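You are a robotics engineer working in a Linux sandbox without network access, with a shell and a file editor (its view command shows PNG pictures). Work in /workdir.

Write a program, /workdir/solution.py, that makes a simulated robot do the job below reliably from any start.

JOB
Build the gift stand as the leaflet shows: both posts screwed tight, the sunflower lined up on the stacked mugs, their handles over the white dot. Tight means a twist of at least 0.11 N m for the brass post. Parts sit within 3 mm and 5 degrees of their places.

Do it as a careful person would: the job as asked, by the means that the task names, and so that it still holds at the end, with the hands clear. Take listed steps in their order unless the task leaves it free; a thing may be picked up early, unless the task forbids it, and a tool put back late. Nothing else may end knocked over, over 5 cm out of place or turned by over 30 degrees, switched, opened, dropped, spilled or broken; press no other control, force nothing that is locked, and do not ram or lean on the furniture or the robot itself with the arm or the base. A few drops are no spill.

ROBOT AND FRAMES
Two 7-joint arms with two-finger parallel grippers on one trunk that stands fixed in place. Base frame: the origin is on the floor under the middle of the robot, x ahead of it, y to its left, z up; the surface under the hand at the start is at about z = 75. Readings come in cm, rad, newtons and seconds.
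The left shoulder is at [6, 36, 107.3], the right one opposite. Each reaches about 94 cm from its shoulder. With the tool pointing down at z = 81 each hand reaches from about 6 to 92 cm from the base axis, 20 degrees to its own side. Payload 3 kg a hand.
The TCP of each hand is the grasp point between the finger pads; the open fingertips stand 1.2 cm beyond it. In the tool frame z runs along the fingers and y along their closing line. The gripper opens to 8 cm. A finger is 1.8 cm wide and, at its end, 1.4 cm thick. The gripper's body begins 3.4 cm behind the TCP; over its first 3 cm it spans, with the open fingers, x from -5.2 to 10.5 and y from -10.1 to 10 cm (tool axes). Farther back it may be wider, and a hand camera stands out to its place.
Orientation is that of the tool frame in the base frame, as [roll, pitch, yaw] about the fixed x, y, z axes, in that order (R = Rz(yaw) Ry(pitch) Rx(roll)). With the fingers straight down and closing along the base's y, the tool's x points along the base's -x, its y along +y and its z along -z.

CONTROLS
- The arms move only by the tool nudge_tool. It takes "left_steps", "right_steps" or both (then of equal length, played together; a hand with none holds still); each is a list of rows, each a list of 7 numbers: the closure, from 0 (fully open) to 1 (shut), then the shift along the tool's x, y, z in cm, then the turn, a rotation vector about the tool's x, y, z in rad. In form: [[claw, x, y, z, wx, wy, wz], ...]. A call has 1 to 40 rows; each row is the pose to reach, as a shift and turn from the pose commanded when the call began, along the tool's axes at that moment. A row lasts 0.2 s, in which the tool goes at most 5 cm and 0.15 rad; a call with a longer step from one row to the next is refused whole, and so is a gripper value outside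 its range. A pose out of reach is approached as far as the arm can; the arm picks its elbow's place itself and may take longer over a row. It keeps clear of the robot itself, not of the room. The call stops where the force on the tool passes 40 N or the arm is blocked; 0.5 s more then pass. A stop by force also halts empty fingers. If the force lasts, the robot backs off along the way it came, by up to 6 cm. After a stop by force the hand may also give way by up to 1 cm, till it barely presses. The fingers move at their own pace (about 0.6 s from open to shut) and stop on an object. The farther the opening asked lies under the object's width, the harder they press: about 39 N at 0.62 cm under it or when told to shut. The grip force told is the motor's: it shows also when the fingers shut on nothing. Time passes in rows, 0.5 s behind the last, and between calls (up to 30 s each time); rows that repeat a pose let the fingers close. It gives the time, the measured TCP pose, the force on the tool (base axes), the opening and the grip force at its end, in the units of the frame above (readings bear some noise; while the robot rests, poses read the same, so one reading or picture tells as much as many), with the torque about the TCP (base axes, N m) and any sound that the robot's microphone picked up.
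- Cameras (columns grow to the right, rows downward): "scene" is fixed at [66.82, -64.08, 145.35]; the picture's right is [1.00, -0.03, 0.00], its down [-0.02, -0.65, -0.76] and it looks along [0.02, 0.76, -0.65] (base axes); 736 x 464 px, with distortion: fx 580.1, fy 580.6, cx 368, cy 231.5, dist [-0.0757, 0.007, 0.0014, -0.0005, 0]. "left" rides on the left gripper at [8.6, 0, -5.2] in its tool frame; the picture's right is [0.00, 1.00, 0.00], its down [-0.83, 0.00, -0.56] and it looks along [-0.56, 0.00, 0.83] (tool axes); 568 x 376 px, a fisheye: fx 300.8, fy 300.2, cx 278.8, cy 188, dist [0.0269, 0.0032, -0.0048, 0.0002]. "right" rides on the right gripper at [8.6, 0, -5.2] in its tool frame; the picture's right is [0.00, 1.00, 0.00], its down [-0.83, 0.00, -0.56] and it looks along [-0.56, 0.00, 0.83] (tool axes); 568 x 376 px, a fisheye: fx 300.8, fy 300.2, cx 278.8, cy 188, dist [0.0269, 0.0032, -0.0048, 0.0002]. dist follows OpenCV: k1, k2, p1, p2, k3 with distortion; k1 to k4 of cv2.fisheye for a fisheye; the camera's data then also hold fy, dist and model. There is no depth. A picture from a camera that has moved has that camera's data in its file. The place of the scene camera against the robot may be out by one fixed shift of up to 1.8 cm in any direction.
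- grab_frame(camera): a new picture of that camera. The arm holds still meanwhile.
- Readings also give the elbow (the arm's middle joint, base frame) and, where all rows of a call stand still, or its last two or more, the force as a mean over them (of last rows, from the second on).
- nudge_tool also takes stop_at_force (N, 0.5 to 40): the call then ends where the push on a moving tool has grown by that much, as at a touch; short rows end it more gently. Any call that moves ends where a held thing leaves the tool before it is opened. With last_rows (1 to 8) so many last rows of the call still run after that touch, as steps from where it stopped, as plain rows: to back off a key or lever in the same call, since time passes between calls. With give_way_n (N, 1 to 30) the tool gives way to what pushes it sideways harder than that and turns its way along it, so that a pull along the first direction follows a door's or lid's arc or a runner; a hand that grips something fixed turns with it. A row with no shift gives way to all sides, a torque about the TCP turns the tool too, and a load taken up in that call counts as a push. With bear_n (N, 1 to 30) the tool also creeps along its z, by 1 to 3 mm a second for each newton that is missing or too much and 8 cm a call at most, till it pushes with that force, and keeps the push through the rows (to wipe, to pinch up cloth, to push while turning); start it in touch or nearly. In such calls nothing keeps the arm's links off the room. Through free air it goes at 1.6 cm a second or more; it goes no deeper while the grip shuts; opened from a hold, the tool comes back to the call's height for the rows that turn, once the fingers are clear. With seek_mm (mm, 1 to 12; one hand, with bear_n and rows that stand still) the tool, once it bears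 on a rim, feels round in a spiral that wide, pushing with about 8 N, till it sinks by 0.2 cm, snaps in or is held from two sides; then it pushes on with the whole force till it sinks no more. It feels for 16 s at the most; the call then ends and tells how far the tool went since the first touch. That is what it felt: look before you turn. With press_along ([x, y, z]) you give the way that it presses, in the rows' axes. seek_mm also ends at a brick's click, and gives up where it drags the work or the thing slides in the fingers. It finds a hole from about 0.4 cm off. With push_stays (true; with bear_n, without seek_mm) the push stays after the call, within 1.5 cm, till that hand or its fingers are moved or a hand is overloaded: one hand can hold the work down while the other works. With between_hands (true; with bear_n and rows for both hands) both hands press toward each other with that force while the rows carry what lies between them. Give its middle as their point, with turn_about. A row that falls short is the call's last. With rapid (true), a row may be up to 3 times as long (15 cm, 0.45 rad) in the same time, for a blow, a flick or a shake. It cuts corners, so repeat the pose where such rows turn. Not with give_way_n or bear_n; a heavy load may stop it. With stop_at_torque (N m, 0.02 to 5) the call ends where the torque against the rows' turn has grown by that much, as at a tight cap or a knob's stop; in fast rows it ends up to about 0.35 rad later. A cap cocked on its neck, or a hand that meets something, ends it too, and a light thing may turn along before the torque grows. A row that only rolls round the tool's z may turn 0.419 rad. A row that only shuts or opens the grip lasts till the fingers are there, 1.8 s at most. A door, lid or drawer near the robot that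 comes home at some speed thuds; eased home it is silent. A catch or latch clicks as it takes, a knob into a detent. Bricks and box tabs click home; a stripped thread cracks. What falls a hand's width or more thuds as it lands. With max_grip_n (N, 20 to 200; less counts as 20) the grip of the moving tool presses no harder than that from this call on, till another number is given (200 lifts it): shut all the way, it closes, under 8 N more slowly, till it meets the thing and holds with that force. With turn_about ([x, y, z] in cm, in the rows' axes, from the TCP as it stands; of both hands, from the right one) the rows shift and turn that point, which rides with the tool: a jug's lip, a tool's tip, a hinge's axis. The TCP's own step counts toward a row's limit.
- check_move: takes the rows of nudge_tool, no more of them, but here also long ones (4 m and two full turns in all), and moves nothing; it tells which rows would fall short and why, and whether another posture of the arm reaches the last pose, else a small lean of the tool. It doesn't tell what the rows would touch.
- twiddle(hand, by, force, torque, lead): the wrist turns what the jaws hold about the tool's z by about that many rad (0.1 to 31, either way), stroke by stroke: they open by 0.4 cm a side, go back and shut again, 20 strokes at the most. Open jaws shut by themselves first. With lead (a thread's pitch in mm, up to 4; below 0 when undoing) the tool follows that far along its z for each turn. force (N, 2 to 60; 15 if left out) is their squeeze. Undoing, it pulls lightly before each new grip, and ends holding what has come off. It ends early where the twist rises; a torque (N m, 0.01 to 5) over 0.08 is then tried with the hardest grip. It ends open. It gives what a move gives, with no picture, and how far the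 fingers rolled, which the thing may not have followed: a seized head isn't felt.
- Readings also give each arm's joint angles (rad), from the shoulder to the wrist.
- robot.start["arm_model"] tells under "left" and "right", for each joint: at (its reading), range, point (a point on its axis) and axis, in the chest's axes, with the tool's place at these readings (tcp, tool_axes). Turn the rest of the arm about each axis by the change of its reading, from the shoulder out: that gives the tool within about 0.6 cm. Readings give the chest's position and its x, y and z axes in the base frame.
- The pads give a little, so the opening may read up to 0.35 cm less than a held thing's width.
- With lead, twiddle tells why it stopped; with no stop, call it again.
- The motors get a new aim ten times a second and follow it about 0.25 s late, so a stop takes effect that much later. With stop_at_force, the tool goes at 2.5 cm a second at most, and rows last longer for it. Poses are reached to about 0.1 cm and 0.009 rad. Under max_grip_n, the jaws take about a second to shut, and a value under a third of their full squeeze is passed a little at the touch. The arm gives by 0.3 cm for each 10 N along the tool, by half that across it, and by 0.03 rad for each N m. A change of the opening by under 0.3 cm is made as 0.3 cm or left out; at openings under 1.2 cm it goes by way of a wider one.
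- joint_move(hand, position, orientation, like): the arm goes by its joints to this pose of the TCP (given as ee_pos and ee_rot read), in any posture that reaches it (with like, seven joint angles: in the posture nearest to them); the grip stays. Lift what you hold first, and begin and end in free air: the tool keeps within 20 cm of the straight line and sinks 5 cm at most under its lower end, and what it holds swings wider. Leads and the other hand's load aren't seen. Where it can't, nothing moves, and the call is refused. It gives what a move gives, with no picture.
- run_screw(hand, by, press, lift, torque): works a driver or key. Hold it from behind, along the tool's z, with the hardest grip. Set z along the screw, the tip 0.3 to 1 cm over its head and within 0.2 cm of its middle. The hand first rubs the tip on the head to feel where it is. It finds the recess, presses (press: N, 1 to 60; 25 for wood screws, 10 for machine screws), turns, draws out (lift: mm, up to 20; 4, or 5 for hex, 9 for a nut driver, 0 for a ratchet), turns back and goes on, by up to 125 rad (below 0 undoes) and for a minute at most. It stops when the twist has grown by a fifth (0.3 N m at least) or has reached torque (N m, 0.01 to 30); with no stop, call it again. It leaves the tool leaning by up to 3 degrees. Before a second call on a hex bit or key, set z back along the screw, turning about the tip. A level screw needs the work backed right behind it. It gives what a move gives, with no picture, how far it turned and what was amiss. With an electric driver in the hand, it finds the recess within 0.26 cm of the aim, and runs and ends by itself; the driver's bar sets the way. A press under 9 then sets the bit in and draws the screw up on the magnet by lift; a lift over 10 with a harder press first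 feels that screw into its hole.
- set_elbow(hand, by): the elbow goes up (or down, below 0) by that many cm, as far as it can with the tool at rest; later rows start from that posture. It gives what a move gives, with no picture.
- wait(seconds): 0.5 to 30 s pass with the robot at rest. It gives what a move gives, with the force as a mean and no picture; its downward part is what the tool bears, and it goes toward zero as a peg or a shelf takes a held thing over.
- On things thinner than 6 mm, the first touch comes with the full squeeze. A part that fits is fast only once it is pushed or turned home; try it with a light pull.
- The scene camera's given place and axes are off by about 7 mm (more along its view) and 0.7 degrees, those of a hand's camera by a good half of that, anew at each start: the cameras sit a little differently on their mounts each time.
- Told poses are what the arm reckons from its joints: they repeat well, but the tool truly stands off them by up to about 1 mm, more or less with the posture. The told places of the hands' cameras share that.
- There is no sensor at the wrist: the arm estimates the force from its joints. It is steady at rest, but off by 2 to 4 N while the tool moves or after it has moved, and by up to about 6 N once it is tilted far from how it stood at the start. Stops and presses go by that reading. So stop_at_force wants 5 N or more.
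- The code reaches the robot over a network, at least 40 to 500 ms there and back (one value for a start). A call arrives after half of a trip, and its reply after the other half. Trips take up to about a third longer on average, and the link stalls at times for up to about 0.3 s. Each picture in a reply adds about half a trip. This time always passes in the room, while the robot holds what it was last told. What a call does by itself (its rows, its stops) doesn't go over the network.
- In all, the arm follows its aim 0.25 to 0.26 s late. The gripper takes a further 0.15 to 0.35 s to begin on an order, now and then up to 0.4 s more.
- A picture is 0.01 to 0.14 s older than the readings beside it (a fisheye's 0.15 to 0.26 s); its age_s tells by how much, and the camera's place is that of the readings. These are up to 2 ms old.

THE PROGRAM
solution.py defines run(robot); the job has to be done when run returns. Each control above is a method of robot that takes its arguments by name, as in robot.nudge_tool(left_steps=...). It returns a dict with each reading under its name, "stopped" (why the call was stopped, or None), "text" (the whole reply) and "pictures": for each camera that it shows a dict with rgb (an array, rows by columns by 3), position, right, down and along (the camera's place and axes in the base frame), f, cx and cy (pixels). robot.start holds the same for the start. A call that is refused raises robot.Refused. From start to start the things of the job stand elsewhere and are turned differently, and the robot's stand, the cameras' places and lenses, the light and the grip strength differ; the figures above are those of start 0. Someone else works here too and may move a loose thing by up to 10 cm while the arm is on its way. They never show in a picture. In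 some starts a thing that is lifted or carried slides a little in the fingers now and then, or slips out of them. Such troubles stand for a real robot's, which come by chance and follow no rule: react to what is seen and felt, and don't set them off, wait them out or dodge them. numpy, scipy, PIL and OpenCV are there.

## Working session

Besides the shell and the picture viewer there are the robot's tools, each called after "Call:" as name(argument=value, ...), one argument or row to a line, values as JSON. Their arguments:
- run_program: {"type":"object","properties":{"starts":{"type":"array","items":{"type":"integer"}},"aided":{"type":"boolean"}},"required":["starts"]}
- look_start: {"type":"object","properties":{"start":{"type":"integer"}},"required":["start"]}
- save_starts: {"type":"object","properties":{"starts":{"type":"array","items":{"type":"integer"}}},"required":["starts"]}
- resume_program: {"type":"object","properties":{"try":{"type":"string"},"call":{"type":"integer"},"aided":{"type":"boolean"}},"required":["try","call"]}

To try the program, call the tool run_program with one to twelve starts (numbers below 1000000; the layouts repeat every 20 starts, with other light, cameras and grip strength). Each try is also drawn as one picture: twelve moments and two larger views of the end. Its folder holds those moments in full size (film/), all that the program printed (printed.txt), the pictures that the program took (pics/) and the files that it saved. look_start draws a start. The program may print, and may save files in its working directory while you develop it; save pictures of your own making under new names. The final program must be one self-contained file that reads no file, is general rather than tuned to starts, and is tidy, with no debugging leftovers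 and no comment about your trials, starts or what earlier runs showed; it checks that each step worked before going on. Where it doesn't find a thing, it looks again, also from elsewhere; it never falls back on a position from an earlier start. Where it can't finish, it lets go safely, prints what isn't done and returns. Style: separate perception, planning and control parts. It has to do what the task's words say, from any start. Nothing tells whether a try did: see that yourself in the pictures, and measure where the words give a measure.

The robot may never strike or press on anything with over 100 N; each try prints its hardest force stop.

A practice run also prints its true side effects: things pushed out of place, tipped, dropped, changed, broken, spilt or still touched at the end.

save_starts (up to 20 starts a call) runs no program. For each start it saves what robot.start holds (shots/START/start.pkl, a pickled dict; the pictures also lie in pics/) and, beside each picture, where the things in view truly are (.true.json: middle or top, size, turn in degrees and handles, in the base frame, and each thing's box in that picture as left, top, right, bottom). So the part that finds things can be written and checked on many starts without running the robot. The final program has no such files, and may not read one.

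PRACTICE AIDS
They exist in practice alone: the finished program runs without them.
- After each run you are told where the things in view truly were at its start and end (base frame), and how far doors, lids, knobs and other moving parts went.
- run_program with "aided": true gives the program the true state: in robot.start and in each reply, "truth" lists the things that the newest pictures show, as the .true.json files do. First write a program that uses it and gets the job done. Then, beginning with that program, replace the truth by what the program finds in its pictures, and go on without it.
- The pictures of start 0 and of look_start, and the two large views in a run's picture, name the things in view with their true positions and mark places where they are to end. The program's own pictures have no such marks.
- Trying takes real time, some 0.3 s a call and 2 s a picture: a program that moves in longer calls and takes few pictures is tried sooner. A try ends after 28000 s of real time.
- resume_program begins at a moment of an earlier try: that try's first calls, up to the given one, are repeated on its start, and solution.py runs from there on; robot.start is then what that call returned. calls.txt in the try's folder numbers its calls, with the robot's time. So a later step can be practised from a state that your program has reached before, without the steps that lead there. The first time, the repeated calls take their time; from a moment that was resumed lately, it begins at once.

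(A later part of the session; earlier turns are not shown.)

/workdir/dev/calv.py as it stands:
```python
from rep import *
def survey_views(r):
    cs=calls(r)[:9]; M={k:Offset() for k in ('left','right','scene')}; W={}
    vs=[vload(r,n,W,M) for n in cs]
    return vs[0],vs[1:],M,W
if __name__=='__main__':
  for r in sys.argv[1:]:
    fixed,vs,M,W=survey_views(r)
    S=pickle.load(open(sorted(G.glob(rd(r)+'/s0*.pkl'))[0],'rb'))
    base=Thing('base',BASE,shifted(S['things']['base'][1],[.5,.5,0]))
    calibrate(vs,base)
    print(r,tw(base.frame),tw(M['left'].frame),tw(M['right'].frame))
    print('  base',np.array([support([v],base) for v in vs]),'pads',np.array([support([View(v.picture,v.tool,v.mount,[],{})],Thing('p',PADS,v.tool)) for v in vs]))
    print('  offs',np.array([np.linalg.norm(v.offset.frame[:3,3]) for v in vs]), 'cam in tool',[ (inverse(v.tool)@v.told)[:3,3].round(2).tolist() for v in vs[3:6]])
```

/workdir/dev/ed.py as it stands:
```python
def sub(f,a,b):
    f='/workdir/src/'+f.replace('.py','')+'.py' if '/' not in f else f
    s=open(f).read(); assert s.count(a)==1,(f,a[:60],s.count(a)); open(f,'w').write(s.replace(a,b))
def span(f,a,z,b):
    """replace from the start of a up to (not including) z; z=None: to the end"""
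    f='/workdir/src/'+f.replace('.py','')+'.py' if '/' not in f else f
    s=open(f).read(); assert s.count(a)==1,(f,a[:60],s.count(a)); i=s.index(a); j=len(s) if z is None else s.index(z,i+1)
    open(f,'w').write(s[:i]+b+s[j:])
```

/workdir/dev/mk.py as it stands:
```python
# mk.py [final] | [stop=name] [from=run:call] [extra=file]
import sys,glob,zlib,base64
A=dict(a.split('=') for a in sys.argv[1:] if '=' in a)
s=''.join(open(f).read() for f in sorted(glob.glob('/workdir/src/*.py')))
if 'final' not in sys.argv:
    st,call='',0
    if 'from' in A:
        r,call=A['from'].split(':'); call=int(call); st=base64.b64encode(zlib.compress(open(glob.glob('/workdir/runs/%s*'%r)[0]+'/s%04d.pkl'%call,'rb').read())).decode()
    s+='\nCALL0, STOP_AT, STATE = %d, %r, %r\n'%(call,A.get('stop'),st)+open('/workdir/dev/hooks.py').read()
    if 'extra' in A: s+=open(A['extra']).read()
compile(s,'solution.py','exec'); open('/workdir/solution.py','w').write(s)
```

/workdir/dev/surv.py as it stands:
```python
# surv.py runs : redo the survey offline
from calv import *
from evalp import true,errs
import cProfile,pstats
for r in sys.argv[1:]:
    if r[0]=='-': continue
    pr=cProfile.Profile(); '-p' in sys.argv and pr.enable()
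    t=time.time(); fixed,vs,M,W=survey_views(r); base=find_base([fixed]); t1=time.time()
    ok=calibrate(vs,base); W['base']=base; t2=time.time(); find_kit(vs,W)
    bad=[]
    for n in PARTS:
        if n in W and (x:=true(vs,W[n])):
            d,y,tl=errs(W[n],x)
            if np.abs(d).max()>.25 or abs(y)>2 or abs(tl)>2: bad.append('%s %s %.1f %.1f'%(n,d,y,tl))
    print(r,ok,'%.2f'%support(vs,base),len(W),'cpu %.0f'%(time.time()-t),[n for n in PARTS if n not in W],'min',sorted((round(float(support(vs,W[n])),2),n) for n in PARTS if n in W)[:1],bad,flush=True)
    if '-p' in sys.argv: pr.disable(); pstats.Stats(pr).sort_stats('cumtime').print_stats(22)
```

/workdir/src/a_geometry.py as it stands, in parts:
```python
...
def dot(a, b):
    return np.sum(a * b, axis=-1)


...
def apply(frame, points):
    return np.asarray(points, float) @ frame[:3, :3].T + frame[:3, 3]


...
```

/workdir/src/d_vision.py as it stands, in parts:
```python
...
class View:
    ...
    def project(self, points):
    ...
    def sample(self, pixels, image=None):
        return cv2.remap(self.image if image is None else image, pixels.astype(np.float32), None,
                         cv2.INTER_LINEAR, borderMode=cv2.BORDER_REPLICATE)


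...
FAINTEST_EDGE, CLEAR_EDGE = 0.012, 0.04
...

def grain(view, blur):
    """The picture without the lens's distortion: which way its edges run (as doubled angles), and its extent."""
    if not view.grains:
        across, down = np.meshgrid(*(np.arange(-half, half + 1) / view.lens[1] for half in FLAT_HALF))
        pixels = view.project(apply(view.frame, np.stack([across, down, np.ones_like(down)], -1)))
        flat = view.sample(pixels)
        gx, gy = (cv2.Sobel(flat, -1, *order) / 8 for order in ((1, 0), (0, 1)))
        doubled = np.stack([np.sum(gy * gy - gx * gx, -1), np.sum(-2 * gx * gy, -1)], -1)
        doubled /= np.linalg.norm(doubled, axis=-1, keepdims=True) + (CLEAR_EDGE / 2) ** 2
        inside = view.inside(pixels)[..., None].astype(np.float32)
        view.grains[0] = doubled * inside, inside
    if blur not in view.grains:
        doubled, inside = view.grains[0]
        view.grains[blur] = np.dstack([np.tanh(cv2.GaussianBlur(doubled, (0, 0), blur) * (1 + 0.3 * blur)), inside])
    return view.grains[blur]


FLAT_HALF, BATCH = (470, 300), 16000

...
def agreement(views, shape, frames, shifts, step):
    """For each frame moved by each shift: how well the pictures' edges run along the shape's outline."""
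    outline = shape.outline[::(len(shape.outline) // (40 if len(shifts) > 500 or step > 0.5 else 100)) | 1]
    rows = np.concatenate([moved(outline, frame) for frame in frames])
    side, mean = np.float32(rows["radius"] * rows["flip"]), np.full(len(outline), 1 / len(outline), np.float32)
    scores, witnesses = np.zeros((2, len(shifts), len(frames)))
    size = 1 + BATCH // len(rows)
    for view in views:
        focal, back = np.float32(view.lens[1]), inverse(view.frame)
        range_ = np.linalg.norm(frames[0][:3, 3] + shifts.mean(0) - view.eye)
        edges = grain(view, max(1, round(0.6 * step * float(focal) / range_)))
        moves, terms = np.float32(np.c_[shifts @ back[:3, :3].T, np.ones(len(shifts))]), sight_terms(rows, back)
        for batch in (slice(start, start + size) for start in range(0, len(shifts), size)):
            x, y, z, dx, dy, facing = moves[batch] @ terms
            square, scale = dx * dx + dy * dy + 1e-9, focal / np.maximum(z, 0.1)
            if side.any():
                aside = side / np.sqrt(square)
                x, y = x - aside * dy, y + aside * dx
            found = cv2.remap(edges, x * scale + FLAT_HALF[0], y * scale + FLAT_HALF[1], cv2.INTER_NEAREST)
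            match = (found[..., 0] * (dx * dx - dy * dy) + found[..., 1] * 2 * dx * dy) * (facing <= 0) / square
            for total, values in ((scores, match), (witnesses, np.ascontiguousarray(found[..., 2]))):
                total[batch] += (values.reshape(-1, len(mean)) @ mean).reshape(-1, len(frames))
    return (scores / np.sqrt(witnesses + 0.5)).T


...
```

```bash
cd /workdir && cat > /tmp/e1.py <<'EOF'
from ed import *
span('d_vision','def grain(view','FLAT_HALF, BATCH','''def edge_directions(view):
    """Which way the edges run, as doubled angles, in the picture without the lens's distortion; and its extent."""
    across, down = (np.arange(-half, half + 1) / view.lens[1] for half in FLAT_HALF)
    pixels = np.float32([view.project(apply(view.frame, np.outer(across, X) + row * Y + Z)) for row in down])
    flat, inside = view.sample(pixels), view.inside(pixels)[..., None]
    gx, gy = (cv2.Sobel(flat, -1, *order, scale=1 / 8) for order in ((1, 0), (0, 1)))
    doubled = np.stack([dot(gy, gy) - dot(gx, gx), -2 * dot(gx, gy)], -1)
    doubled *= inside / (np.linalg.norm(doubled, axis=-1, keepdims=True) + (CLEAR_EDGE / 2) ** 2)
    return np.int8(127 * np.dstack([doubled, inside]))


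def grain(view, blur):
    """A view's edge directions, spread by a blur, with 127 standing for 1."""
    if not view.grains:
        view.grains[0] = edge_directions(view)
    if blur not in view.grains:
        spread = cv2.GaussianBlur(np.float32(view.grains[0][..., :2]), (0, 0), blur) * ((1 + 0.3 * blur) / 127)
        view.grains[blur] = np.dstack([np.int8(np.rint(127 * np.tanh(spread))), view.grains[0][..., 2]])
    return view.grains[blur]


''')
sub('d_vision','''np.full(len(outline), 1 / len(outline), np.float32)
''','''np.ones(len(outline), np.float32) / len(outline) / 127
''')
sub('d_vision','''(witnesses, np.ascontiguousarray(found[..., 2]))''','''(witnesses, np.float32(found[..., 2]))''')
sub('d_vision','''found[..., 1] * 2 * dx * dy) * (facing''','''found[..., 1] * (2 * dx * dy)) * (facing''')
EOF
./py /tmp/e1.py; ./py dev/surv.py 029_start46 & ./py dev/surv.py 029_start74; wait; ./py -c "
from lib import *
import resource; print('base MB',resource.getrusage(resource.RUSAGE_SELF).ru_maxrss//1024)"; awk 'length>120' src/*.py
```

```text
029_start74 True 1.00 21 cpu 65 [] min [(0.61, 'coaster 2')] ['spoon 4 [ 0.06  0.03 -0.04] 2.1 -0.2']
peak MB 217
029_start46 True 1.00 21 cpu 67 [] min [(0.54, 'coaster 2')] ['teal mug [-0.07 -0.03 -0.05] 2.2 0.0']
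peak MB 217
base MB 82
```

```bash
cd /workdir && ./py dev/mk.py extra=dev/x_drop.py && rm -rf runs/029*/pics
```

```text
(no output)
```

Call:
run_program(
  starts=[43,46,49,51,52,53,74,76,77,78,67,68],
  aided=true,
)

```text
start 43: the program ran to its end; ended at 56 s after 39 calls; force stops 0; side effects: none; picture: runs/030_start43/film.png
truly, at the start (base frame, cm): green stacking mug middle [75.9, 22.4, 77.5], turned 163.0 degrees; teal stacking mug middle [61.6, 16.0, 77.5], turned -158.0 degrees; blue stacking mug middle [94.0, 27.4, 77.5], turned -17.0 degrees; orange stacking mug middle [63.9, 24.9, 77.5], turned 178.0 degrees; bamboo bar middle [71.5, 3.5, 76.8], turned -90.0 degrees; sunflower coaster middle [63.2, 0.9, 78.9], turned 90.0 degrees; mocha spoon middle [64.9, -17.0, 80.6], turned -90.0 degrees; sunflower coaster middle [63.2, -2.4, 78.9], turned 90.0 degrees; mocha spoon middle [68.2, -17.0, 80.6], turned -90.0 degrees; sunflower coaster middle [63.2, -5.6, 78.9], turned -90.0 degrees; mocha spoon middle [71.5, -17.0, 80.6], turned -90.0 degrees; sunflower coaster middle [63.2, -8.9, 78.9], turned -90.0 degrees; mocha spoon middle [74.8, -17.0, 80.6], turned -90.0 degrees; brass post middle [81.8, -17.0, 85.7], turned -90.0 degrees; brass post middle [88.6, -17.0, 85.7], turned -90.0 degrees; tape spool middle [61.7, -55.0, 77.1], turned -90.0 degrees
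truly, at the end (base frame, cm): green stacking mug middle [75.9, 22.4, 77.5], turned 163.0 degrees; teal stacking mug middle [61.6, 16.0, 77.5], turned -158.0 degrees; blue stacking mug middle [94.0, 27.4, 77.5], turned -17.0 degrees; orange stacking mug middle [63.9, 24.9, 77.5], turned 178.0 degrees; bamboo bar middle [71.5, 3.5, 76.8], turned -90.0 degrees; sunflower coaster middle [63.2, 0.9, 78.9], turned 90.0 degrees; mocha spoon middle [64.9, -17.0, 80.6], turned -90.0 degrees; sunflower coaster middle [63.2, -2.4, 78.9], turned 90.0 degrees; mocha spoon middle [68.2, -17.0, 80.6], turned -90.0 degrees; sunflower coaster middle [63.2, -5.6, 78.9], turned -90.0 degrees; mocha spoon middle [71.5, -17.0, 80.6], turned -90.0 degrees; sunflower coaster middle [63.2, -8.9, 78.9], turned -90.0 degrees; mocha spoon middle [74.8, -17.0, 80.6], turned -90.0 degrees; brass post middle [81.8, -17.0, 85.7], turned -90.0 degrees; brass post middle [88.6, -17.0, 85.7], turned -90.0 degrees; cream tape roll middle [64.2, -30.7, 75.9], turned -90.0 degrees
solution.py:495: RuntimeWarning: Mean of empty slice.
  eye, middle = self.eye, points.mean(0)
  ret = um.true_divide(
een = (np.linalg.norm(across, axis=1) > 0.08) & view.sees(points + 0.08 * sides, thing.name)
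                                                     ~~~~~~~~~^^^^^^^^^^^^^^^^^^^^^^^^^^^^^^^^^^^
  File "solution.py", line 496, in sees
    sight, spread = unit(middle - eye), np.linalg.norm(points - middle, axis=1).max()
                                        ~~~~~~~~~~~~~~~~~~~~~~~~~~~~~~~~~~~~~~~~~~~^^
    return umr_maximum(a, axis, None, out, keepdims, initial, where)
ValueError: zero-size array to reduction operation maximum which has no identity

calls 39 time 55.6 cpu 62

start 46: the program ran to its end; ended at 70 s after 39 calls; force stops 0; side effects: none; picture: runs/030_start46/film.png
truly, at the start (base frame, cm): green stacking mug middle [71.8, 23.8, 77.5], turned -54.0 degrees; teal stacking mug middle [62.0, 9.1, 77.5], turned 123.0 degrees; blue stacking mug middle [93.3, 16.6, 77.5], turned 86.0 degrees; orange stacking mug middle [59.8, 22.1, 77.5], turned 44.0 degrees; bamboo bar middle [71.5, 3.2, 76.8], turned -89.0 degrees; sunflower coaster middle [63.2, 0.9, 78.9], turned 90.0 degrees; mocha spoon middle [64.9, -17.0, 80.6], turned -90.0 degrees; sunflower coaster middle [63.2, -2.4, 78.9], turned 90.0 degrees; mocha spoon middle [68.2, -17.0, 80.6], turned -90.0 degrees; sunflower coaster middle [63.2, -5.7, 78.9], turned 90.0 degrees; mocha spoon middle [71.5, -17.0, 80.6], turned -90.0 degrees; sunflower coaster middle [63.2, -9.0, 78.9], turned 90.0 degrees; mocha spoon middle [74.8, -17.0, 80.6], turned -90.0 degrees; brass post middle [81.8, -17.0, 85.7], turned -90.0 degrees; brass post middle [88.6, -17.0, 85.7], turned -90.0 degrees; cream tape roll middle [64.2, -30.7, 75.9], turned -90.0 degrees
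truly, at the end (base frame, cm): green stacking mug middle [71.8, 23.8, 77.5], turned -54.0 degrees; teal stacking mug middle [62.0, 9.1, 77.5], turned 123.0 degrees; blue stacking mug middle [93.3, 16.6, 77.5], turned 86.0 degrees; orange stacking mug middle [59.8, 22.1, 77.5], turned 44.0 degrees; bamboo bar middle [71.5, 3.2, 76.8], turned -89.0 degrees; sunflower coaster middle [63.2, 0.9, 78.9], turned 90.0 degrees; mocha spoon middle [64.9, -17.0, 80.6], turned -90.0 degrees; sunflower coaster middle [63.2, -2.4, 78.9], turned 90.0 degrees; mocha spoon middle [68.2, -17.0, 80.6], turned -90.0 degrees; sunflower coaster middle [63.2, -5.7, 78.9], turned 90.0 degrees; mocha spoon middle [71.5, -17.0, 80.6], turned -90.0 degrees; sunflower coaster middle [63.2, -9.0, 78.9], turned 90.0 degrees; mocha spoon middle [74.8, -17.0, 80.6], turned -90.0 degrees; brass post middle [81.8, -17.0, 85.7], turned -90.0 degrees; brass post middle [88.6, -17.0, 85.7], turned -90.0 degrees; slate stand base middle [81.9, 3.5, 76.6], turned -90.0 degrees
solution.py:495: RuntimeWarning: Mean of empty slice.
  eye, middle = self.eye, points.mean(0)
  ret = um.true_divide(
een = (np.linalg.norm(across, axis=1) > 0.08) & view.sees(points + 0.08 * sides, thing.name)
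                                                     ~~~~~~~~~^^^^^^^^^^^^^^^^^^^^^^^^^^^^^^^^^^^
  File "solution.py", line 496, in sees
    sight, spread = unit(middle - eye), np.linalg.norm(points - middle, axis=1).max()
                                        ~~~~~~~~~~~~~~~~~~~~~~~~~~~~~~~~~~~~~~~~~~~^^
    return umr_maximum(a, axis, None, out, keepdims, initial, where)
ValueError: zero-size array to reduction operation maximum which has no identity

calls 39 time 69.1 cpu 61

start 49: the program ran to its end; ended at 59 s after 39 calls; force stops 0; side effects: none; picture: runs/030_start49/film.png
truly, at the start (base frame, cm): green stacking mug middle [76.6, 22.9, 77.5], turned 171.0 degrees; teal stacking mug middle [63.7, 14.8, 77.5], turned 0.0 degrees; blue stacking mug middle [93.3, 24.3, 77.5], turned -154.0 degrees; orange stacking mug middle [65.5, 24.2, 77.5], turned 24.0 degrees; bamboo bar middle [71.5, 3.5, 76.8], turned -90.0 degrees; sunflower coaster middle [63.2, 0.9, 78.9], turned 90.0 degrees; mocha spoon middle [64.9, -17.0, 80.6], turned -90.0 degrees; sunflower coaster middle [63.2, -2.4, 78.9], turned 90.0 degrees; mocha spoon middle [68.2, -17.0, 80.6], turned -90.0 degrees; sunflower coaster middle [63.2, -5.6, 78.9], turned -90.0 degrees; mocha spoon middle [71.5, -17.0, 80.6], turned -90.0 degrees; sunflower coaster middle [63.2, -8.9, 78.9], turned -90.0 degrees; mocha spoon middle [74.8, -17.0, 80.6], turned -90.0 degrees; brass post middle [81.8, -17.0, 85.7], turned -90.0 degrees; brass post middle [88.6, -17.0, 85.7], turned -90.0 degrees; cream tape roll middle [64.2, -30.7, 75.9], turned -90.0 degrees
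truly, at the end (base frame, cm): green stacking mug middle [76.6, 22.9, 77.5], turned 171.0 degrees; teal stacking mug middle [63.7, 14.8, 77.5], turned 0.0 degrees; blue stacking mug middle [93.3, 24.3, 77.5], turned -154.0 degrees; orange stacking mug middle [65.5, 24.2, 77.5], turned 24.0 degrees; bamboo bar middle [71.5, 3.5, 76.8], turned -90.0 degrees; sunflower coaster middle [63.2, 0.9, 78.9], turned 90.0 degrees; mocha spoon middle [64.9, -17.0, 80.6], turned -90.0 degrees; sunflower coaster middle [63.2, -2.4, 78.9], turned 90.0 degrees; mocha spoon middle [68.2, -17.0, 80.6], turned -90.0 degrees; sunflower coaster middle [63.2, -5.6, 78.9], turned -90.0 degrees; mocha spoon middle [71.5, -17.0, 80.6], turned -90.0 degrees; sunflower coaster middle [63.2, -8.9, 78.9], turned -90.0 degrees; mocha spoon middle [74.8, -17.0, 80.6], turned -90.0 degrees; brass post middle [81.8, -17.0, 85.7], turned -90.0 degrees; brass post middle [88.6, -17.0, 85.7], turned -90.0 degrees; cream tape roll middle [64.2, -30.7, 75.9], turned -90.0 degrees
solution.py:495: RuntimeWarning: Mean of empty slice.
  eye, middle = self.eye, points.mean(0)
  ret = um.true_divide(
een = (np.linalg.norm(across, axis=1) > 0.08) & view.sees(points + 0.08 * sides, thing.name)
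                                                     ~~~~~~~~~^^^^^^^^^^^^^^^^^^^^^^^^^^^^^^^^^^^
  File "solution.py", line 496, in sees
    sight, spread = unit(middle - eye), np.linalg.norm(points - middle, axis=1).max()
                                        ~~~~~~~~~~~~~~~~~~~~~~~~~~~~~~~~~~~~~~~~~~~^^
    return umr_maximum(a, axis, None, out, keepdims, initial, where)
ValueError: zero-size array to reduction operation maximum which has no identity

calls 39 time 59.0 cpu 64

start 51: the program ran to its end; ended at 62 s after 39 calls; force stops 0; side effects: none; picture: runs/030_start51/film.png
truly, at the start (base frame, cm): green stacking mug middle [77.7, 34.4, 77.5], turned -50.0 degrees; teal stacking mug middle [64.2, 21.9, 77.5], turned 115.0 degrees; blue stacking mug middle [93.6, 34.7, 77.5], turned -178.0 degrees; orange stacking mug middle [64.5, 32.9, 77.5], turned -58.0 degrees; bamboo bar middle [71.6, 13.2, 76.8], turned -93.0 degrees; sunflower coaster middle [63.2, 10.9, 78.9], turned 90.0 degrees; mocha spoon middle [64.9, -7.0, 80.6], turned -90.0 degrees; sunflower coaster middle [63.2, 7.6, 78.9], turned 90.0 degrees; mocha spoon middle [68.2, -7.0, 80.6], turned -90.0 degrees; sunflower coaster middle [63.2, 4.3, 78.9], turned 90.0 degrees; mocha spoon middle [71.5, -7.0, 80.6], turned -90.0 degrees; sunflower coaster middle [63.2, 1.0, 78.9], turned 90.0 degrees; mocha spoon middle [74.8, -7.0, 80.6], turned -90.0 degrees; brass post middle [81.8, -7.0, 85.7], turned -90.0 degrees; brass post middle [88.6, -7.0, 85.7], turned -90.0 degrees; cream tape roll middle [64.2, -20.7, 75.9], turned -90.0 degrees
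truly, at the end (base frame, cm): green stacking mug middle [77.7, 34.4, 77.5], turned -50.0 degrees; teal stacking mug middle [64.2, 21.9, 77.5], turned 115.0 degrees; blue stacking mug middle [93.6, 34.7, 77.5], turned -178.0 degrees; orange stacking mug middle [64.5, 32.9, 77.5], turned -58.0 degrees; bamboo bar middle [71.6, 13.2, 76.8], turned -93.0 degrees; sunflower coaster middle [63.2, 10.9, 78.9], turned 90.0 degrees; mocha spoon middle [64.9, -7.0, 80.6], turned -90.0 degrees; sunflower coaster middle [63.2, 7.6, 78.9], turned 90.0 degrees; mocha spoon middle [68.2, -7.0, 80.6], turned -90.0 degrees; sunflower coaster middle [63.2, 4.3, 78.9], turned 90.0 degrees; mocha spoon middle [71.5, -7.0, 80.6], turned -90.0 degrees; sunflower coaster middle [63.2, 1.0, 78.9], turned 90.0 degrees; mocha spoon middle [74.8, -7.0, 80.6], turned -90.0 degrees; brass post middle [81.8, -7.0, 85.7], turned -90.0 degrees; brass post middle [88.6, -7.0, 85.7], turned -90.0 degrees; slate stand base middle [81.9, 13.5, 76.6], turned -90.0 degrees
solution.py:495: RuntimeWarning: Mean of empty slice.
  eye, middle = self.eye, points.mean(0)
  ret = um.true_divide(
een = (np.linalg.norm(across, axis=1) > 0.08) & view.sees(points + 0.08 * sides, thing.name)
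                                                     ~~~~~~~~~^^^^^^^^^^^^^^^^^^^^^^^^^^^^^^^^^^^
  File "solution.py", line 496, in sees
    sight, spread = unit(middle - eye), np.linalg.norm(points - middle, axis=1).max()
                                        ~~~~~~~~~~~~~~~~~~~~~~~~~~~~~~~~~~~~~~~~~~~^^
    return umr_maximum(a, axis, None, out, keepdims, initial, where)
ValueError: zero-size array to reduction operation maximum which has no identity

calls 39 time 61.5 cpu 63

start 52: the program ran to its end; ended at 55 s after 39 calls; force stops 0; side effects: none; picture: runs/030_start52/film.png
truly, at the start (base frame, cm): green stacking mug middle [72.0, 26.8, 77.5], turned -92.0 degrees; teal stacking mug middle [64.8, 16.9, 77.5], turned -84.0 degrees; blue stacking mug middle [85.3, 23.8, 77.5], turned -166.0 degrees; orange stacking mug middle [63.9, 26.9, 77.5], turned -83.0 degrees; bamboo bar middle [71.7, 1.9, 76.8], turned -88.0 degrees; sunflower coaster middle [63.2, 0.9, 78.9], turned 90.0 degrees; mocha spoon middle [64.9, -17.0, 80.6], turned -90.0 degrees; sunflower coaster middle [63.2, -2.4, 78.9], turned 90.0 degrees; mocha spoon middle [68.2, -17.0, 80.6], turned -90.0 degrees; sunflower coaster middle [63.2, -5.7, 78.9], turned 90.0 degrees; mocha spoon middle [71.5, -17.0, 80.6], turned -90.0 degrees; sunflower coaster middle [63.2, -9.0, 78.9], turned 90.0 degrees; mocha spoon middle [74.8, -17.0, 80.6], turned -90.0 degrees; brass post middle [81.8, -17.0, 85.7], turned -90.0 degrees; brass post middle [88.6, -17.0, 85.7], turned -90.0 degrees; cream tape roll middle [64.2, -30.7, 75.9], turned -90.0 degrees
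truly, at the end (base frame, cm): green stacking mug middle [72.0, 26.8, 77.5], turned -92.0 degrees; teal stacking mug middle [64.8, 16.9, 77.5], turned -84.0 degrees; blue stacking mug middle [85.3, 23.8, 77.5], turned -166.0 degrees; orange stacking mug middle [63.9, 26.9, 77.5], turned -83.0 degrees; bamboo bar middle [71.7, 1.9, 76.8], turned -88.0 degrees; sunflower coaster middle [63.2, 0.9, 78.9], turned 90.0 degrees; mocha spoon middle [64.9, -17.0, 80.6], turned -90.0 degrees; sunflower coaster middle [63.2, -2.4, 78.9], turned 90.0 degrees; mocha spoon middle [68.2, -17.0, 80.6], turned -90.0 degrees; sunflower coaster middle [63.2, -5.7, 78.9], turned 90.0 degrees; mocha spoon middle [71.5, -17.0, 80.6], turned -90.0 degrees; sunflower coaster middle [63.2, -9.0, 78.9], turned 90.0 degrees; mocha spoon middle [74.8, -17.0, 80.6], turned -90.0 degrees; brass post middle [81.8, -17.0, 85.7], turned -90.0 degrees; brass post middle [88.6, -17.0, 85.7], turned -90.0 degrees; slate stand base middle [81.9, 3.5, 76.6], turned -90.0 degrees
solution.py:495: RuntimeWarning: Mean of empty slice.
  eye, middle = self.eye, points.mean(0)
  ret = um.true_divide(
een = (np.linalg.norm(across, axis=1) > 0.08) & view.sees(points + 0.08 * sides, thing.name)
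                                                     ~~~~~~~~~^^^^^^^^^^^^^^^^^^^^^^^^^^^^^^^^^^^
  File "solution.py", line 496, in sees
    sight, spread = unit(middle - eye), np.linalg.norm(points - middle, axis=1).max()
                                        ~~~~~~~~~~~~~~~~~~~~~~~~~~~~~~~~~~~~~~~~~~~^^
    return umr_maximum(a, axis, None, out, keepdims, initial, where)
ValueError: zero-size array to reduction operation maximum which has no identity

calls 39 time 55.1 cpu 62

start 53: the program ran to its end; ended at 57 s after 39 calls; force stops 0; side effects: none; picture: runs/030_start53/film.png
truly, at the start (base frame, cm): green stacking mug middle [80.7, 28.2, 77.5], turned -111.0 degrees; teal stacking mug middle [60.1, 15.0, 77.5], turned 42.0 degrees; blue stacking mug middle [91.7, 27.6, 77.5], turned 33.0 degrees; orange stacking mug middle [70.4, 27.6, 77.5], turned -77.0 degrees; bamboo bar middle [71.5, 8.5, 76.8], turned -90.0 degrees; sunflower coaster middle [63.2, 5.9, 78.9], turned 90.0 degrees; mocha spoon middle [64.9, -12.0, 80.6], turned -90.0 degrees; sunflower coaster middle [63.2, 2.6, 78.9], turned 90.0 degrees; mocha spoon middle [68.2, -12.0, 80.6], turned -90.0 degrees; sunflower coaster middle [63.2, -0.7, 78.9], turned 90.0 degrees; mocha spoon middle [71.5, -12.0, 80.6], turned -90.0 degrees; sunflower coaster middle [63.2, -3.9, 78.9], turned -90.0 degrees; mocha spoon middle [74.8, -12.0, 80.6], turned -90.0 degrees; brass post middle [81.8, -12.0, 85.7], turned -90.0 degrees; brass post middle [88.6, -12.0, 85.7], turned -90.0 degrees; cream tape roll middle [64.2, -25.7, 75.9], turned -90.0 degrees
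truly, at the end (base frame, cm): green stacking mug middle [80.7, 28.2, 77.5], turned -111.0 degrees; teal stacking mug middle [60.1, 15.0, 77.5], turned 42.0 degrees; blue stacking mug middle [91.7, 27.6, 77.5], turned 33.0 degrees; orange stacking mug middle [70.4, 27.6, 77.5], turned -77.0 degrees; bamboo bar middle [71.5, 8.5, 76.8], turned -90.0 degrees; sunflower coaster middle [63.2, 5.9, 78.9], turned 90.0 degrees; mocha spoon middle [64.9, -12.0, 80.6], turned -90.0 degrees; sunflower coaster middle [63.2, 2.6, 78.9], turned 90.0 degrees; mocha spoon middle [68.2, -12.0, 80.6], turned -90.0 degrees; sunflower coaster middle [63.2, -0.7, 78.9], turned 90.0 degrees; mocha spoon middle [71.5, -12.0, 80.6], turned -90.0 degrees; sunflower coaster middle [63.2, -3.9, 78.9], turned -90.0 degrees; mocha spoon middle [74.8, -12.0, 80.6], turned -90.0 degrees; brass post middle [81.8, -12.0, 85.7], turned -90.0 degrees; brass post middle [88.6, -12.0, 85.7], turned -90.0 degrees; slate stand base middle [81.9, 8.5, 76.6], turned -90.0 degrees
solution.py:495: RuntimeWarning: Mean of empty slice.
  eye, middle = self.eye, points.mean(0)
  ret = um.true_divide(
een = (np.linalg.norm(across, axis=1) > 0.08) & view.sees(points + 0.08 * sides, thing.name)
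                                                     ~~~~~~~~~^^^^^^^^^^^^^^^^^^^^^^^^^^^^^^^^^^^
  File "solution.py", line 496, in sees
    sight, spread = unit(middle - eye), np.linalg.norm(points - middle, axis=1).max()
                                        ~~~~~~~~~~~~~~~~~~~~~~~~~~~~~~~~~~~~~~~~~~~^^
    return umr_maximum(a, axis, None, out, keepdims, initial, where)
ValueError: zero-size array to reduction operation maximum which has no identity

calls 39 time 56.8 cpu 63

start 74: the program ran to its end; ended at 56 s after 39 calls; force stops 0; side effects: none; picture: runs/030_start74/film.png
truly, at the start (base frame, cm): green stacking mug middle [81.4, 29.3, 77.5], turned 99.0 degrees; teal stacking mug middle [60.8, 13.7, 77.5], turned -9.0 degrees; blue stacking mug middle [93.4, 27.8, 77.5], turned 40.0 degrees; orange stacking mug middle [70.1, 29.5, 77.5], turned -33.0 degrees; bamboo bar middle [71.5, 8.5, 76.8], turned -90.0 degrees; sunflower coaster middle [63.2, 5.9, 78.9], turned 90.0 degrees; mocha spoon middle [64.9, -12.0, 80.6], turned -90.0 degrees; sunflower coaster middle [63.2, 2.6, 78.9], turned 90.0 degrees; mocha spoon middle [68.2, -12.0, 80.6], turned -90.0 degrees; sunflower coaster middle [63.2, -0.7, 78.9], turned 90.0 degrees; mocha spoon middle [71.5, -12.0, 80.6], turned -90.0 degrees; sunflower coaster middle [63.2, -3.9, 78.9], turned -90.0 degrees; mocha spoon middle [74.8, -12.0, 80.6], turned -90.0 degrees; brass post middle [81.8, -12.0, 85.7], turned -90.0 degrees; brass post middle [88.6, -12.0, 85.7], turned -90.0 degrees; cream tape roll middle [64.2, -25.7, 75.9], turned -90.0 degrees
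truly, at the end (base frame, cm): green stacking mug middle [81.4, 29.3, 77.5], turned 99.0 degrees; teal stacking mug middle [60.8, 13.7, 77.5], turned -9.0 degrees; blue stacking mug middle [93.4, 27.8, 77.5], turned 40.0 degrees; orange stacking mug middle [70.1, 29.5, 77.5], turned -33.0 degrees; bamboo bar middle [71.5, 8.5, 76.8], turned -90.0 degrees; sunflower coaster middle [63.2, 5.9, 78.9], turned 90.0 degrees; mocha spoon middle [64.9, -12.0, 80.6], turned -90.0 degrees; sunflower coaster middle [63.2, 2.6, 78.9], turned 90.0 degrees; mocha spoon middle [68.2, -12.0, 80.6], turned -90.0 degrees; sunflower coaster middle [63.2, -0.7, 78.9], turned 90.0 degrees; mocha spoon middle [71.5, -12.0, 80.6], turned -90.0 degrees; sunflower coaster middle [63.2, -3.9, 78.9], turned -90.0 degrees; mocha spoon middle [74.8, -12.0, 80.6], turned -90.0 degrees; brass post middle [81.8, -12.0, 85.7], turned -90.0 degrees; brass post middle [88.6, -12.0, 85.7], turned -90.0 degrees; cream tape roll middle [64.2, -25.7, 75.9], turned -90.0 degrees
solution.py:495: RuntimeWarning: Mean of empty slice.
  eye, middle = self.eye, points.mean(0)
  ret = um.true_divide(
een = (np.linalg.norm(across, axis=1) > 0.08) & view.sees(points + 0.08 * sides, thing.name)
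                                                     ~~~~~~~~~^^^^^^^^^^^^^^^^^^^^^^^^^^^^^^^^^^^
  File "solution.py", line 496, in sees
    sight, spread = unit(middle - eye), np.linalg.norm(points - middle, axis=1).max()
                                        ~~~~~~~~~~~~~~~~~~~~~~~~~~~~~~~~~~~~~~~~~~~^^
    return umr_maximum(a, axis, None, out, keepdims, initial, where)
ValueError: zero-size array to reduction operation maximum which has no identity

calls 39 time 55.6 cpu 61

start 76: the program ran to its end; ended at 436 s after 226 calls; force stops 0; side effects: none; picture: runs/030_start76/film.png
truly, at the start (base frame, cm): green stacking mug middle [75.0, 23.3, 77.5], turned -52.0 degrees; teal stacking mug middle [60.8, 11.0, 77.5], turned 28.0 degrees; blue stacking mug middle [94.5, 20.3, 77.5], turned 88.0 degrees; orange stacking mug middle [70.9, 13.6, 77.5], turned -9.0 degrees; bamboo bar middle [77.9, -22.6, 75.6], turned 172.0 degrees; sunflower coaster middle [63.2, 0.9, 78.9], turned 90.0 degrees; mocha spoon middle [64.9, -17.0, 80.6], turned -90.0 degrees; sunflower coaster middle [63.2, -2.4, 78.9], turned 90.0 degrees; mocha spoon middle [68.2, -17.0, 80.6], turned -90.0 degrees; sunflower coaster middle [63.2, -5.7, 78.9], turned 90.0 degrees; mocha spoon middle [71.5, -17.0, 80.6], turned -90.0 degrees; sunflower coaster middle [63.2, -9.0, 78.9], turned 90.0 degrees; mocha spoon middle [74.8, -17.0, 80.6], turned -90.0 degrees; brass post middle [81.8, -17.0, 85.7], turned -90.0 degrees; brass post middle [88.6, -17.0, 85.7], turned -90.0 degrees; cream tape roll middle [64.2, -30.7, 75.9], turned -90.0 degrees
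truly, at the end (base frame, cm): green stacking mug middle [75.0, 23.3, 77.5], turned -52.0 degrees; teal stacking mug middle [60.8, 11.0, 77.5], turned 28.0 degrees; blue stacking mug middle [94.5, 20.3, 77.5], turned 88.0 degrees; orange stacking mug middle [71.0, 13.6, 77.5], turned -9.0 degrees; bamboo bar middle [77.9, -22.6, 75.6], turned 172.0 degrees; sunflower coaster middle [79.0, 15.9, 77.2], turned 170.0 degrees; mocha spoon middle [91.2, -10.5, 75.6], turned -92.0 degrees; sunflower coaster middle [80.3, 11.3, 79.3], turned -90.0 degrees; mocha spoon middle [68.2, -17.0, 80.6], turned -90.0 degrees; sunflower coaster middle [80.3, -4.1, 79.3], turned -168.0 degrees; mocha spoon middle [71.5, -17.0, 80.6], turned -90.0 degrees; sunflower coaster middle [80.3, -7.4, 79.3], turned 90.0 degrees; mocha spoon middle [74.8, -17.0, 80.6], turned -90.0 degrees; brass post middle [81.8, -17.0, 85.7], turned -90.0 degrees; brass post middle [88.6, -17.0, 85.7], turned -90.0 degrees; tape spool middle [61.7, -41.0, 77.1], turned -90.0 degrees
Not done: post 1, post 2, green mug, teal mug, blue mug, orange mug, coaster 4, bar, spoon 1, spoon 2, spoon 3, spoon 4.
calls 226 time 435.9 cpu 96

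start 77: the program ran to its end; ended at 62 s after 39 calls; force stops 0; side effects: none; picture: runs/030_start77/film.png
truly, at the start (base frame, cm): green stacking mug middle [75.4, 24.5, 77.5], turned 7.0 degrees; teal stacking mug middle [62.4, 10.0, 77.5], turned -179.0 degrees; blue stacking mug middle [86.9, 24.8, 77.5], turned 2.0 degrees; orange stacking mug middle [64.8, 25.6, 77.5], turned -11.0 degrees; bamboo bar middle [71.5, 3.5, 76.8], turned -90.0 degrees; sunflower coaster middle [63.2, 0.9, 78.9], turned 90.0 degrees; mocha spoon middle [64.9, -17.0, 80.6], turned -90.0 degrees; sunflower coaster middle [63.2, -2.4, 78.9], turned 90.0 degrees; mocha spoon middle [68.2, -17.0, 80.6], turned -90.0 degrees; sunflower coaster middle [63.2, -5.7, 78.9], turned 90.0 degrees; mocha spoon middle [71.5, -17.0, 80.6], turned -90.0 degrees; sunflower coaster middle [63.2, -8.9, 78.9], turned -90.0 degrees; mocha spoon middle [74.8, -17.0, 80.6], turned -90.0 degrees; brass post middle [81.8, -17.0, 85.7], turned -90.0 degrees; brass post middle [88.6, -17.0, 85.7], turned -90.0 degrees; cream tape roll middle [64.2, -30.7, 75.9], turned -90.0 degrees
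truly, at the end (base frame, cm): green stacking mug middle [75.4, 24.5, 77.5], turned 7.0 degrees; teal stacking mug middle [62.4, 10.0, 77.5], turned -179.0 degrees; blue stacking mug middle [86.9, 24.8, 77.5], turned 2.0 degrees; orange stacking mug middle [64.8, 25.6, 77.5], turned -11.0 degrees; bamboo bar middle [71.5, 3.5, 76.8], turned -90.0 degrees; sunflower coaster middle [63.2, 0.9, 78.9], turned 90.0 degrees; mocha spoon middle [64.9, -17.0, 80.6], turned -90.0 degrees; sunflower coaster middle [63.2, -2.4, 78.9], turned 90.0 degrees; mocha spoon middle [68.2, -17.0, 80.6], turned -90.0 degrees; sunflower coaster middle [63.2, -5.7, 78.9], turned 90.0 degrees; mocha spoon middle [71.5, -17.0, 80.6], turned -90.0 degrees; sunflower coaster middle [63.2, -8.9, 78.9], turned -90.0 degrees; mocha spoon middle [74.8, -17.0, 80.6], turned -90.0 degrees; brass post middle [81.8, -17.0, 85.7], turned -90.0 degrees; brass post middle [88.6, -17.0, 85.7], turned -90.0 degrees; slate stand base middle [81.9, 3.5, 76.6], turned -90.0 degrees
solution.py:495: RuntimeWarning: Mean of empty slice.
  eye, middle = self.eye, points.mean(0)
  ret = um.true_divide(
een = (np.linalg.norm(across, axis=1) > 0.08) & view.sees(points + 0.08 * sides, thing.name)
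                                                     ~~~~~~~~~^^^^^^^^^^^^^^^^^^^^^^^^^^^^^^^^^^^
  File "solution.py", line 496, in sees
    sight, spread = unit(middle - eye), np.linalg.norm(points - middle, axis=1).max()
                                        ~~~~~~~~~~~~~~~~~~~~~~~~~~~~~~~~~~~~~~~~~~~^^
    return umr_maximum(a, axis, None, out, keepdims, initial, where)
ValueError: zero-size array to reduction operation maximum which has no identity

calls 39 time 61.7 cpu 60

start 78: the program ran to its end; ended at 64 s after 39 calls; force stops 0; side effects: none; picture: runs/030_start78/film.png
truly, at the start (base frame, cm): green stacking mug middle [75.8, 23.8, 77.5], turned -46.0 degrees; teal stacking mug middle [63.8, 11.3, 77.5], turned -88.0 degrees; blue stacking mug middle [89.0, 24.3, 77.5], turned -171.0 degrees; orange stacking mug middle [63.4, 21.0, 77.5], turned -178.0 degrees; bamboo bar middle [71.7, 5.3, 76.8], turned -86.0 degrees; sunflower coaster middle [63.2, 0.9, 78.9], turned 90.0 degrees; mocha spoon middle [64.9, -17.0, 80.6], turned -90.0 degrees; sunflower coaster middle [63.2, -2.4, 78.9], turned 90.0 degrees; mocha spoon middle [68.2, -17.0, 80.6], turned -90.0 degrees; sunflower coaster middle [63.2, -5.7, 78.9], turned 90.0 degrees; mocha spoon middle [71.5, -17.0, 80.6], turned -90.0 degrees; sunflower coaster middle [63.2, -9.0, 78.9], turned 90.0 degrees; mocha spoon middle [74.8, -17.0, 80.6], turned -90.0 degrees; brass post middle [81.8, -17.0, 85.7], turned -90.0 degrees; brass post middle [88.6, -17.0, 85.7], turned -90.0 degrees; cream tape roll middle [64.2, -30.7, 75.9], turned -90.0 degrees
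truly, at the end (base frame, cm): green stacking mug middle [75.8, 23.8, 77.5], turned -46.0 degrees; teal stacking mug middle [63.8, 11.3, 77.5], turned -88.0 degrees; blue stacking mug middle [89.0, 24.3, 77.5], turned -171.0 degrees; orange stacking mug middle [63.4, 21.0, 77.5], turned -178.0 degrees; bamboo bar middle [71.7, 5.3, 76.8], turned -86.0 degrees; sunflower coaster middle [63.2, 0.9, 78.9], turned 90.0 degrees; mocha spoon middle [64.9, -17.0, 80.6], turned -90.0 degrees; sunflower coaster middle [63.2, -2.4, 78.9], turned 90.0 degrees; mocha spoon middle [68.2, -17.0, 80.6], turned -90.0 degrees; sunflower coaster middle [63.2, -5.7, 78.9], turned 90.0 degrees; mocha spoon middle [71.5, -17.0, 80.6], turned -90.0 degrees; sunflower coaster middle [63.2, -9.0, 78.9], turned 90.0 degrees; mocha spoon middle [74.8, -17.0, 80.6], turned -90.0 degrees; brass post middle [81.8, -17.0, 85.7], turned -90.0 degrees; brass post middle [88.6, -17.0, 85.7], turned -90.0 degrees; cream tape roll middle [64.2, -30.7, 75.9], turned -90.0 degrees
solution.py:495: RuntimeWarning: Mean of empty slice.
  eye, middle = self.eye, points.mean(0)
  ret = um.true_divide(
een = (np.linalg.norm(across, axis=1) > 0.08) & view.sees(points + 0.08 * sides, thing.name)
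                                                     ~~~~~~~~~^^^^^^^^^^^^^^^^^^^^^^^^^^^^^^^^^^^
  File "solution.py", line 496, in sees
    sight, spread = unit(middle - eye), np.linalg.norm(points - middle, axis=1).max()
                                        ~~~~~~~~~~~~~~~~~~~~~~~~~~~~~~~~~~~~~~~~~~~^^
    return umr_maximum(a, axis, None, out, keepdims, initial, where)
ValueError: zero-size array to reduction operation maximum which has no identity

calls 39 time 63.3 cpu 63

start 67: the program ran to its end; ended at 59 s after 39 calls; force stops 0; side effects: none; picture: runs/030_start67/film.png
truly, at the start (base frame, cm): green stacking mug middle [82.2, 33.3, 77.5], turned 89.0 degrees; teal stacking mug middle [62.9, 22.2, 77.5], turned -122.0 degrees; blue stacking mug middle [91.7, 33.7, 77.5], turned 157.0 degrees; orange stacking mug middle [67.2, 33.5, 77.5], turned -161.0 degrees; bamboo bar middle [71.5, 15.5, 76.8], turned -91.0 degrees; sunflower coaster middle [63.2, 10.9, 78.9], turned 90.0 degrees; mocha spoon middle [64.9, -7.0, 80.6], turned -90.0 degrees; sunflower coaster middle [63.2, 7.6, 78.9], turned 90.0 degrees; mocha spoon middle [68.2, -7.0, 80.6], turned -90.0 degrees; sunflower coaster middle [63.2, 4.3, 78.9], turned 90.0 degrees; mocha spoon middle [71.5, -7.0, 80.6], turned -90.0 degrees; sunflower coaster middle [63.2, 1.0, 78.9], turned 90.0 degrees; mocha spoon middle [74.8, -7.0, 80.6], turned -90.0 degrees; brass post middle [81.8, -7.0, 85.7], turned -90.0 degrees; brass post middle [88.6, -7.0, 85.7], turned -90.0 degrees; cream tape roll middle [64.2, -20.7, 75.9], turned -90.0 degrees
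truly, at the end (base frame, cm): green stacking mug middle [82.2, 33.3, 77.5], turned 89.0 degrees; teal stacking mug middle [62.9, 22.2, 77.5], turned -122.0 degrees; blue stacking mug middle [91.7, 33.7, 77.5], turned 157.0 degrees; orange stacking mug middle [67.2, 33.5, 77.5], turned -161.0 degrees; bamboo bar middle [71.5, 15.5, 76.8], turned -91.0 degrees; sunflower coaster middle [63.2, 10.9, 78.9], turned 90.0 degrees; mocha spoon middle [64.9, -7.0, 80.6], turned -90.0 degrees; sunflower coaster middle [63.2, 7.6, 78.9], turned 90.0 degrees; mocha spoon middle [68.2, -7.0, 80.6], turned -90.0 degrees; sunflower coaster middle [63.2, 4.3, 78.9], turned 90.0 degrees; mocha spoon middle [71.5, -7.0, 80.6], turned -90.0 degrees; sunflower coaster middle [63.2, 1.0, 78.9], turned 90.0 degrees; mocha spoon middle [74.8, -7.0, 80.6], turned -90.0 degrees; brass post middle [81.8, -7.0, 85.7], turned -90.0 degrees; brass post middle [88.6, -7.0, 85.7], turned -90.0 degrees; slate stand base middle [81.9, 13.5, 76.6], turned -90.0 degrees
solution.py:495: RuntimeWarning: Mean of empty slice.
  eye, middle = self.eye, points.mean(0)
  ret = um.true_divide(
een = (np.linalg.norm(across, axis=1) > 0.08) & view.sees(points + 0.08 * sides, thing.name)
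                                                     ~~~~~~~~~^^^^^^^^^^^^^^^^^^^^^^^^^^^^^^^^^^^
  File "solution.py", line 496, in sees
    sight, spread = unit(middle - eye), np.linalg.norm(points - middle, axis=1).max()
                                        ~~~~~~~~~~~~~~~~~~~~~~~~~~~~~~~~~~~~~~~~~~~^^
    return umr_maximum(a, axis, None, out, keepdims, initial, where)
ValueError: zero-size array to reduction operation maximum which has no identity

calls 39 time 59.1 cpu 60

start 68: the program ran to its end; ended at 110 s after 45 calls; force stops 0; side effects: none; picture: runs/030_start68/film.png
truly, at the start (base frame, cm): green stacking mug middle [77.3, 30.6, 77.5], turned -71.0 degrees; teal stacking mug middle [61.4, 15.7, 77.5], turned -121.0 degrees; blue stacking mug middle [93.6, 24.5, 77.5], turned -96.0 degrees; orange stacking mug middle [63.2, 27.1, 77.5], turned -152.0 degrees; bamboo bar middle [71.1, 8.3, 76.8], turned -86.0 degrees; sunflower coaster middle [63.2, 5.9, 78.9], turned 90.0 degrees; mocha spoon middle [64.9, -12.0, 80.6], turned -90.0 degrees; sunflower coaster middle [63.2, 2.6, 78.9], turned 90.0 degrees; mocha spoon middle [68.2, -12.0, 80.6], turned -90.0 degrees; sunflower coaster middle [63.2, -0.7, 78.9], turned 90.0 degrees; mocha spoon middle [71.5, -12.0, 80.6], turned -90.0 degrees; sunflower coaster middle [63.2, -4.0, 78.9], turned 90.0 degrees; mocha spoon middle [74.8, -12.0, 80.6], turned -90.0 degrees; brass post middle [81.8, -12.0, 85.7], turned -90.0 degrees; brass post middle [88.6, -12.0, 85.7], turned -90.0 degrees; cream tape roll middle [64.2, -25.7, 75.9], turned -90.0 degrees
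truly, at the end (base frame, cm): green stacking mug middle [77.3, 30.6, 77.5], turned -71.0 degrees; teal stacking mug middle [61.4, 15.7, 77.5], turned -121.0 degrees; blue stacking mug middle [93.6, 24.5, 77.5], turned -96.0 degrees; orange stacking mug middle [63.2, 27.1, 77.5], turned -152.0 degrees; bamboo bar middle [71.1, 8.3, 76.8], turned -86.0 degrees; sunflower coaster middle [63.2, 5.9, 78.9], turned 90.0 degrees; mocha spoon middle [64.9, -12.0, 80.6], turned -90.0 degrees; sunflower coaster middle [63.2, 2.6, 78.9], turned 90.0 degrees; mocha spoon middle [68.2, -12.0, 80.6], turned -90.0 degrees; sunflower coaster middle [63.2, -0.7, 78.9], turned 90.0 degrees; mocha spoon middle [71.5, -12.0, 80.6], turned -90.0 degrees; sunflower coaster middle [63.2, -4.0, 78.9], turned 90.0 degrees; mocha spoon middle [74.8, -12.0, 80.6], turned -90.0 degrees; brass post middle [81.8, -12.0, 85.7], turned -90.0 degrees; brass post middle [88.6, -12.0, 85.7], turned -90.0 degrees; slate stand base middle [81.9, 8.5, 76.6], turned -90.0 degrees
#45 MISHAP the coaster 2 is not where it was
]:
                       ~~~~~~~~~~~^^^^^^
ValueError: Step(names=['coaster 1', 'coaster 3', 'coaster 4'], places=[array([[ 1. ,  0. ,  0. , -1.6],
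       [ 0. ,  1. ,  0. ,  7.6],
       [ 0. ,  0. ,  1. , -1.2],
       [ 0. ,  0. ,  0. ,  1. ]]), array([[ 1. ,  0. ,  0. , -1.6],
       [ 0. ,  1. ,  0. , -7.6],
       [ 0. ,  0. ,  1. , -1.2],
       [ 0. ,  0. ,  0. ,  1. ]]), array([[ 1. ,  0. ,  0. , -1.6],
       [ 0. ,  1. ,  0. , 10.6],
       [ 0. ,  0. ,  1. , -1.2],
       [ 0. ,  0. ,  0. ,  1. ]]), array([[  1. ,   0. ,   0. ,  -1.6],
       [  0. ,   1. ,   0. , -10.6],
       [  0. ,   0. ,   1. ,  -1.2],
       [  0. ,   0. ,   0. ,   1. ]])], carrier='base') is not in list

calls 45 time 109.2 cpu 64
```

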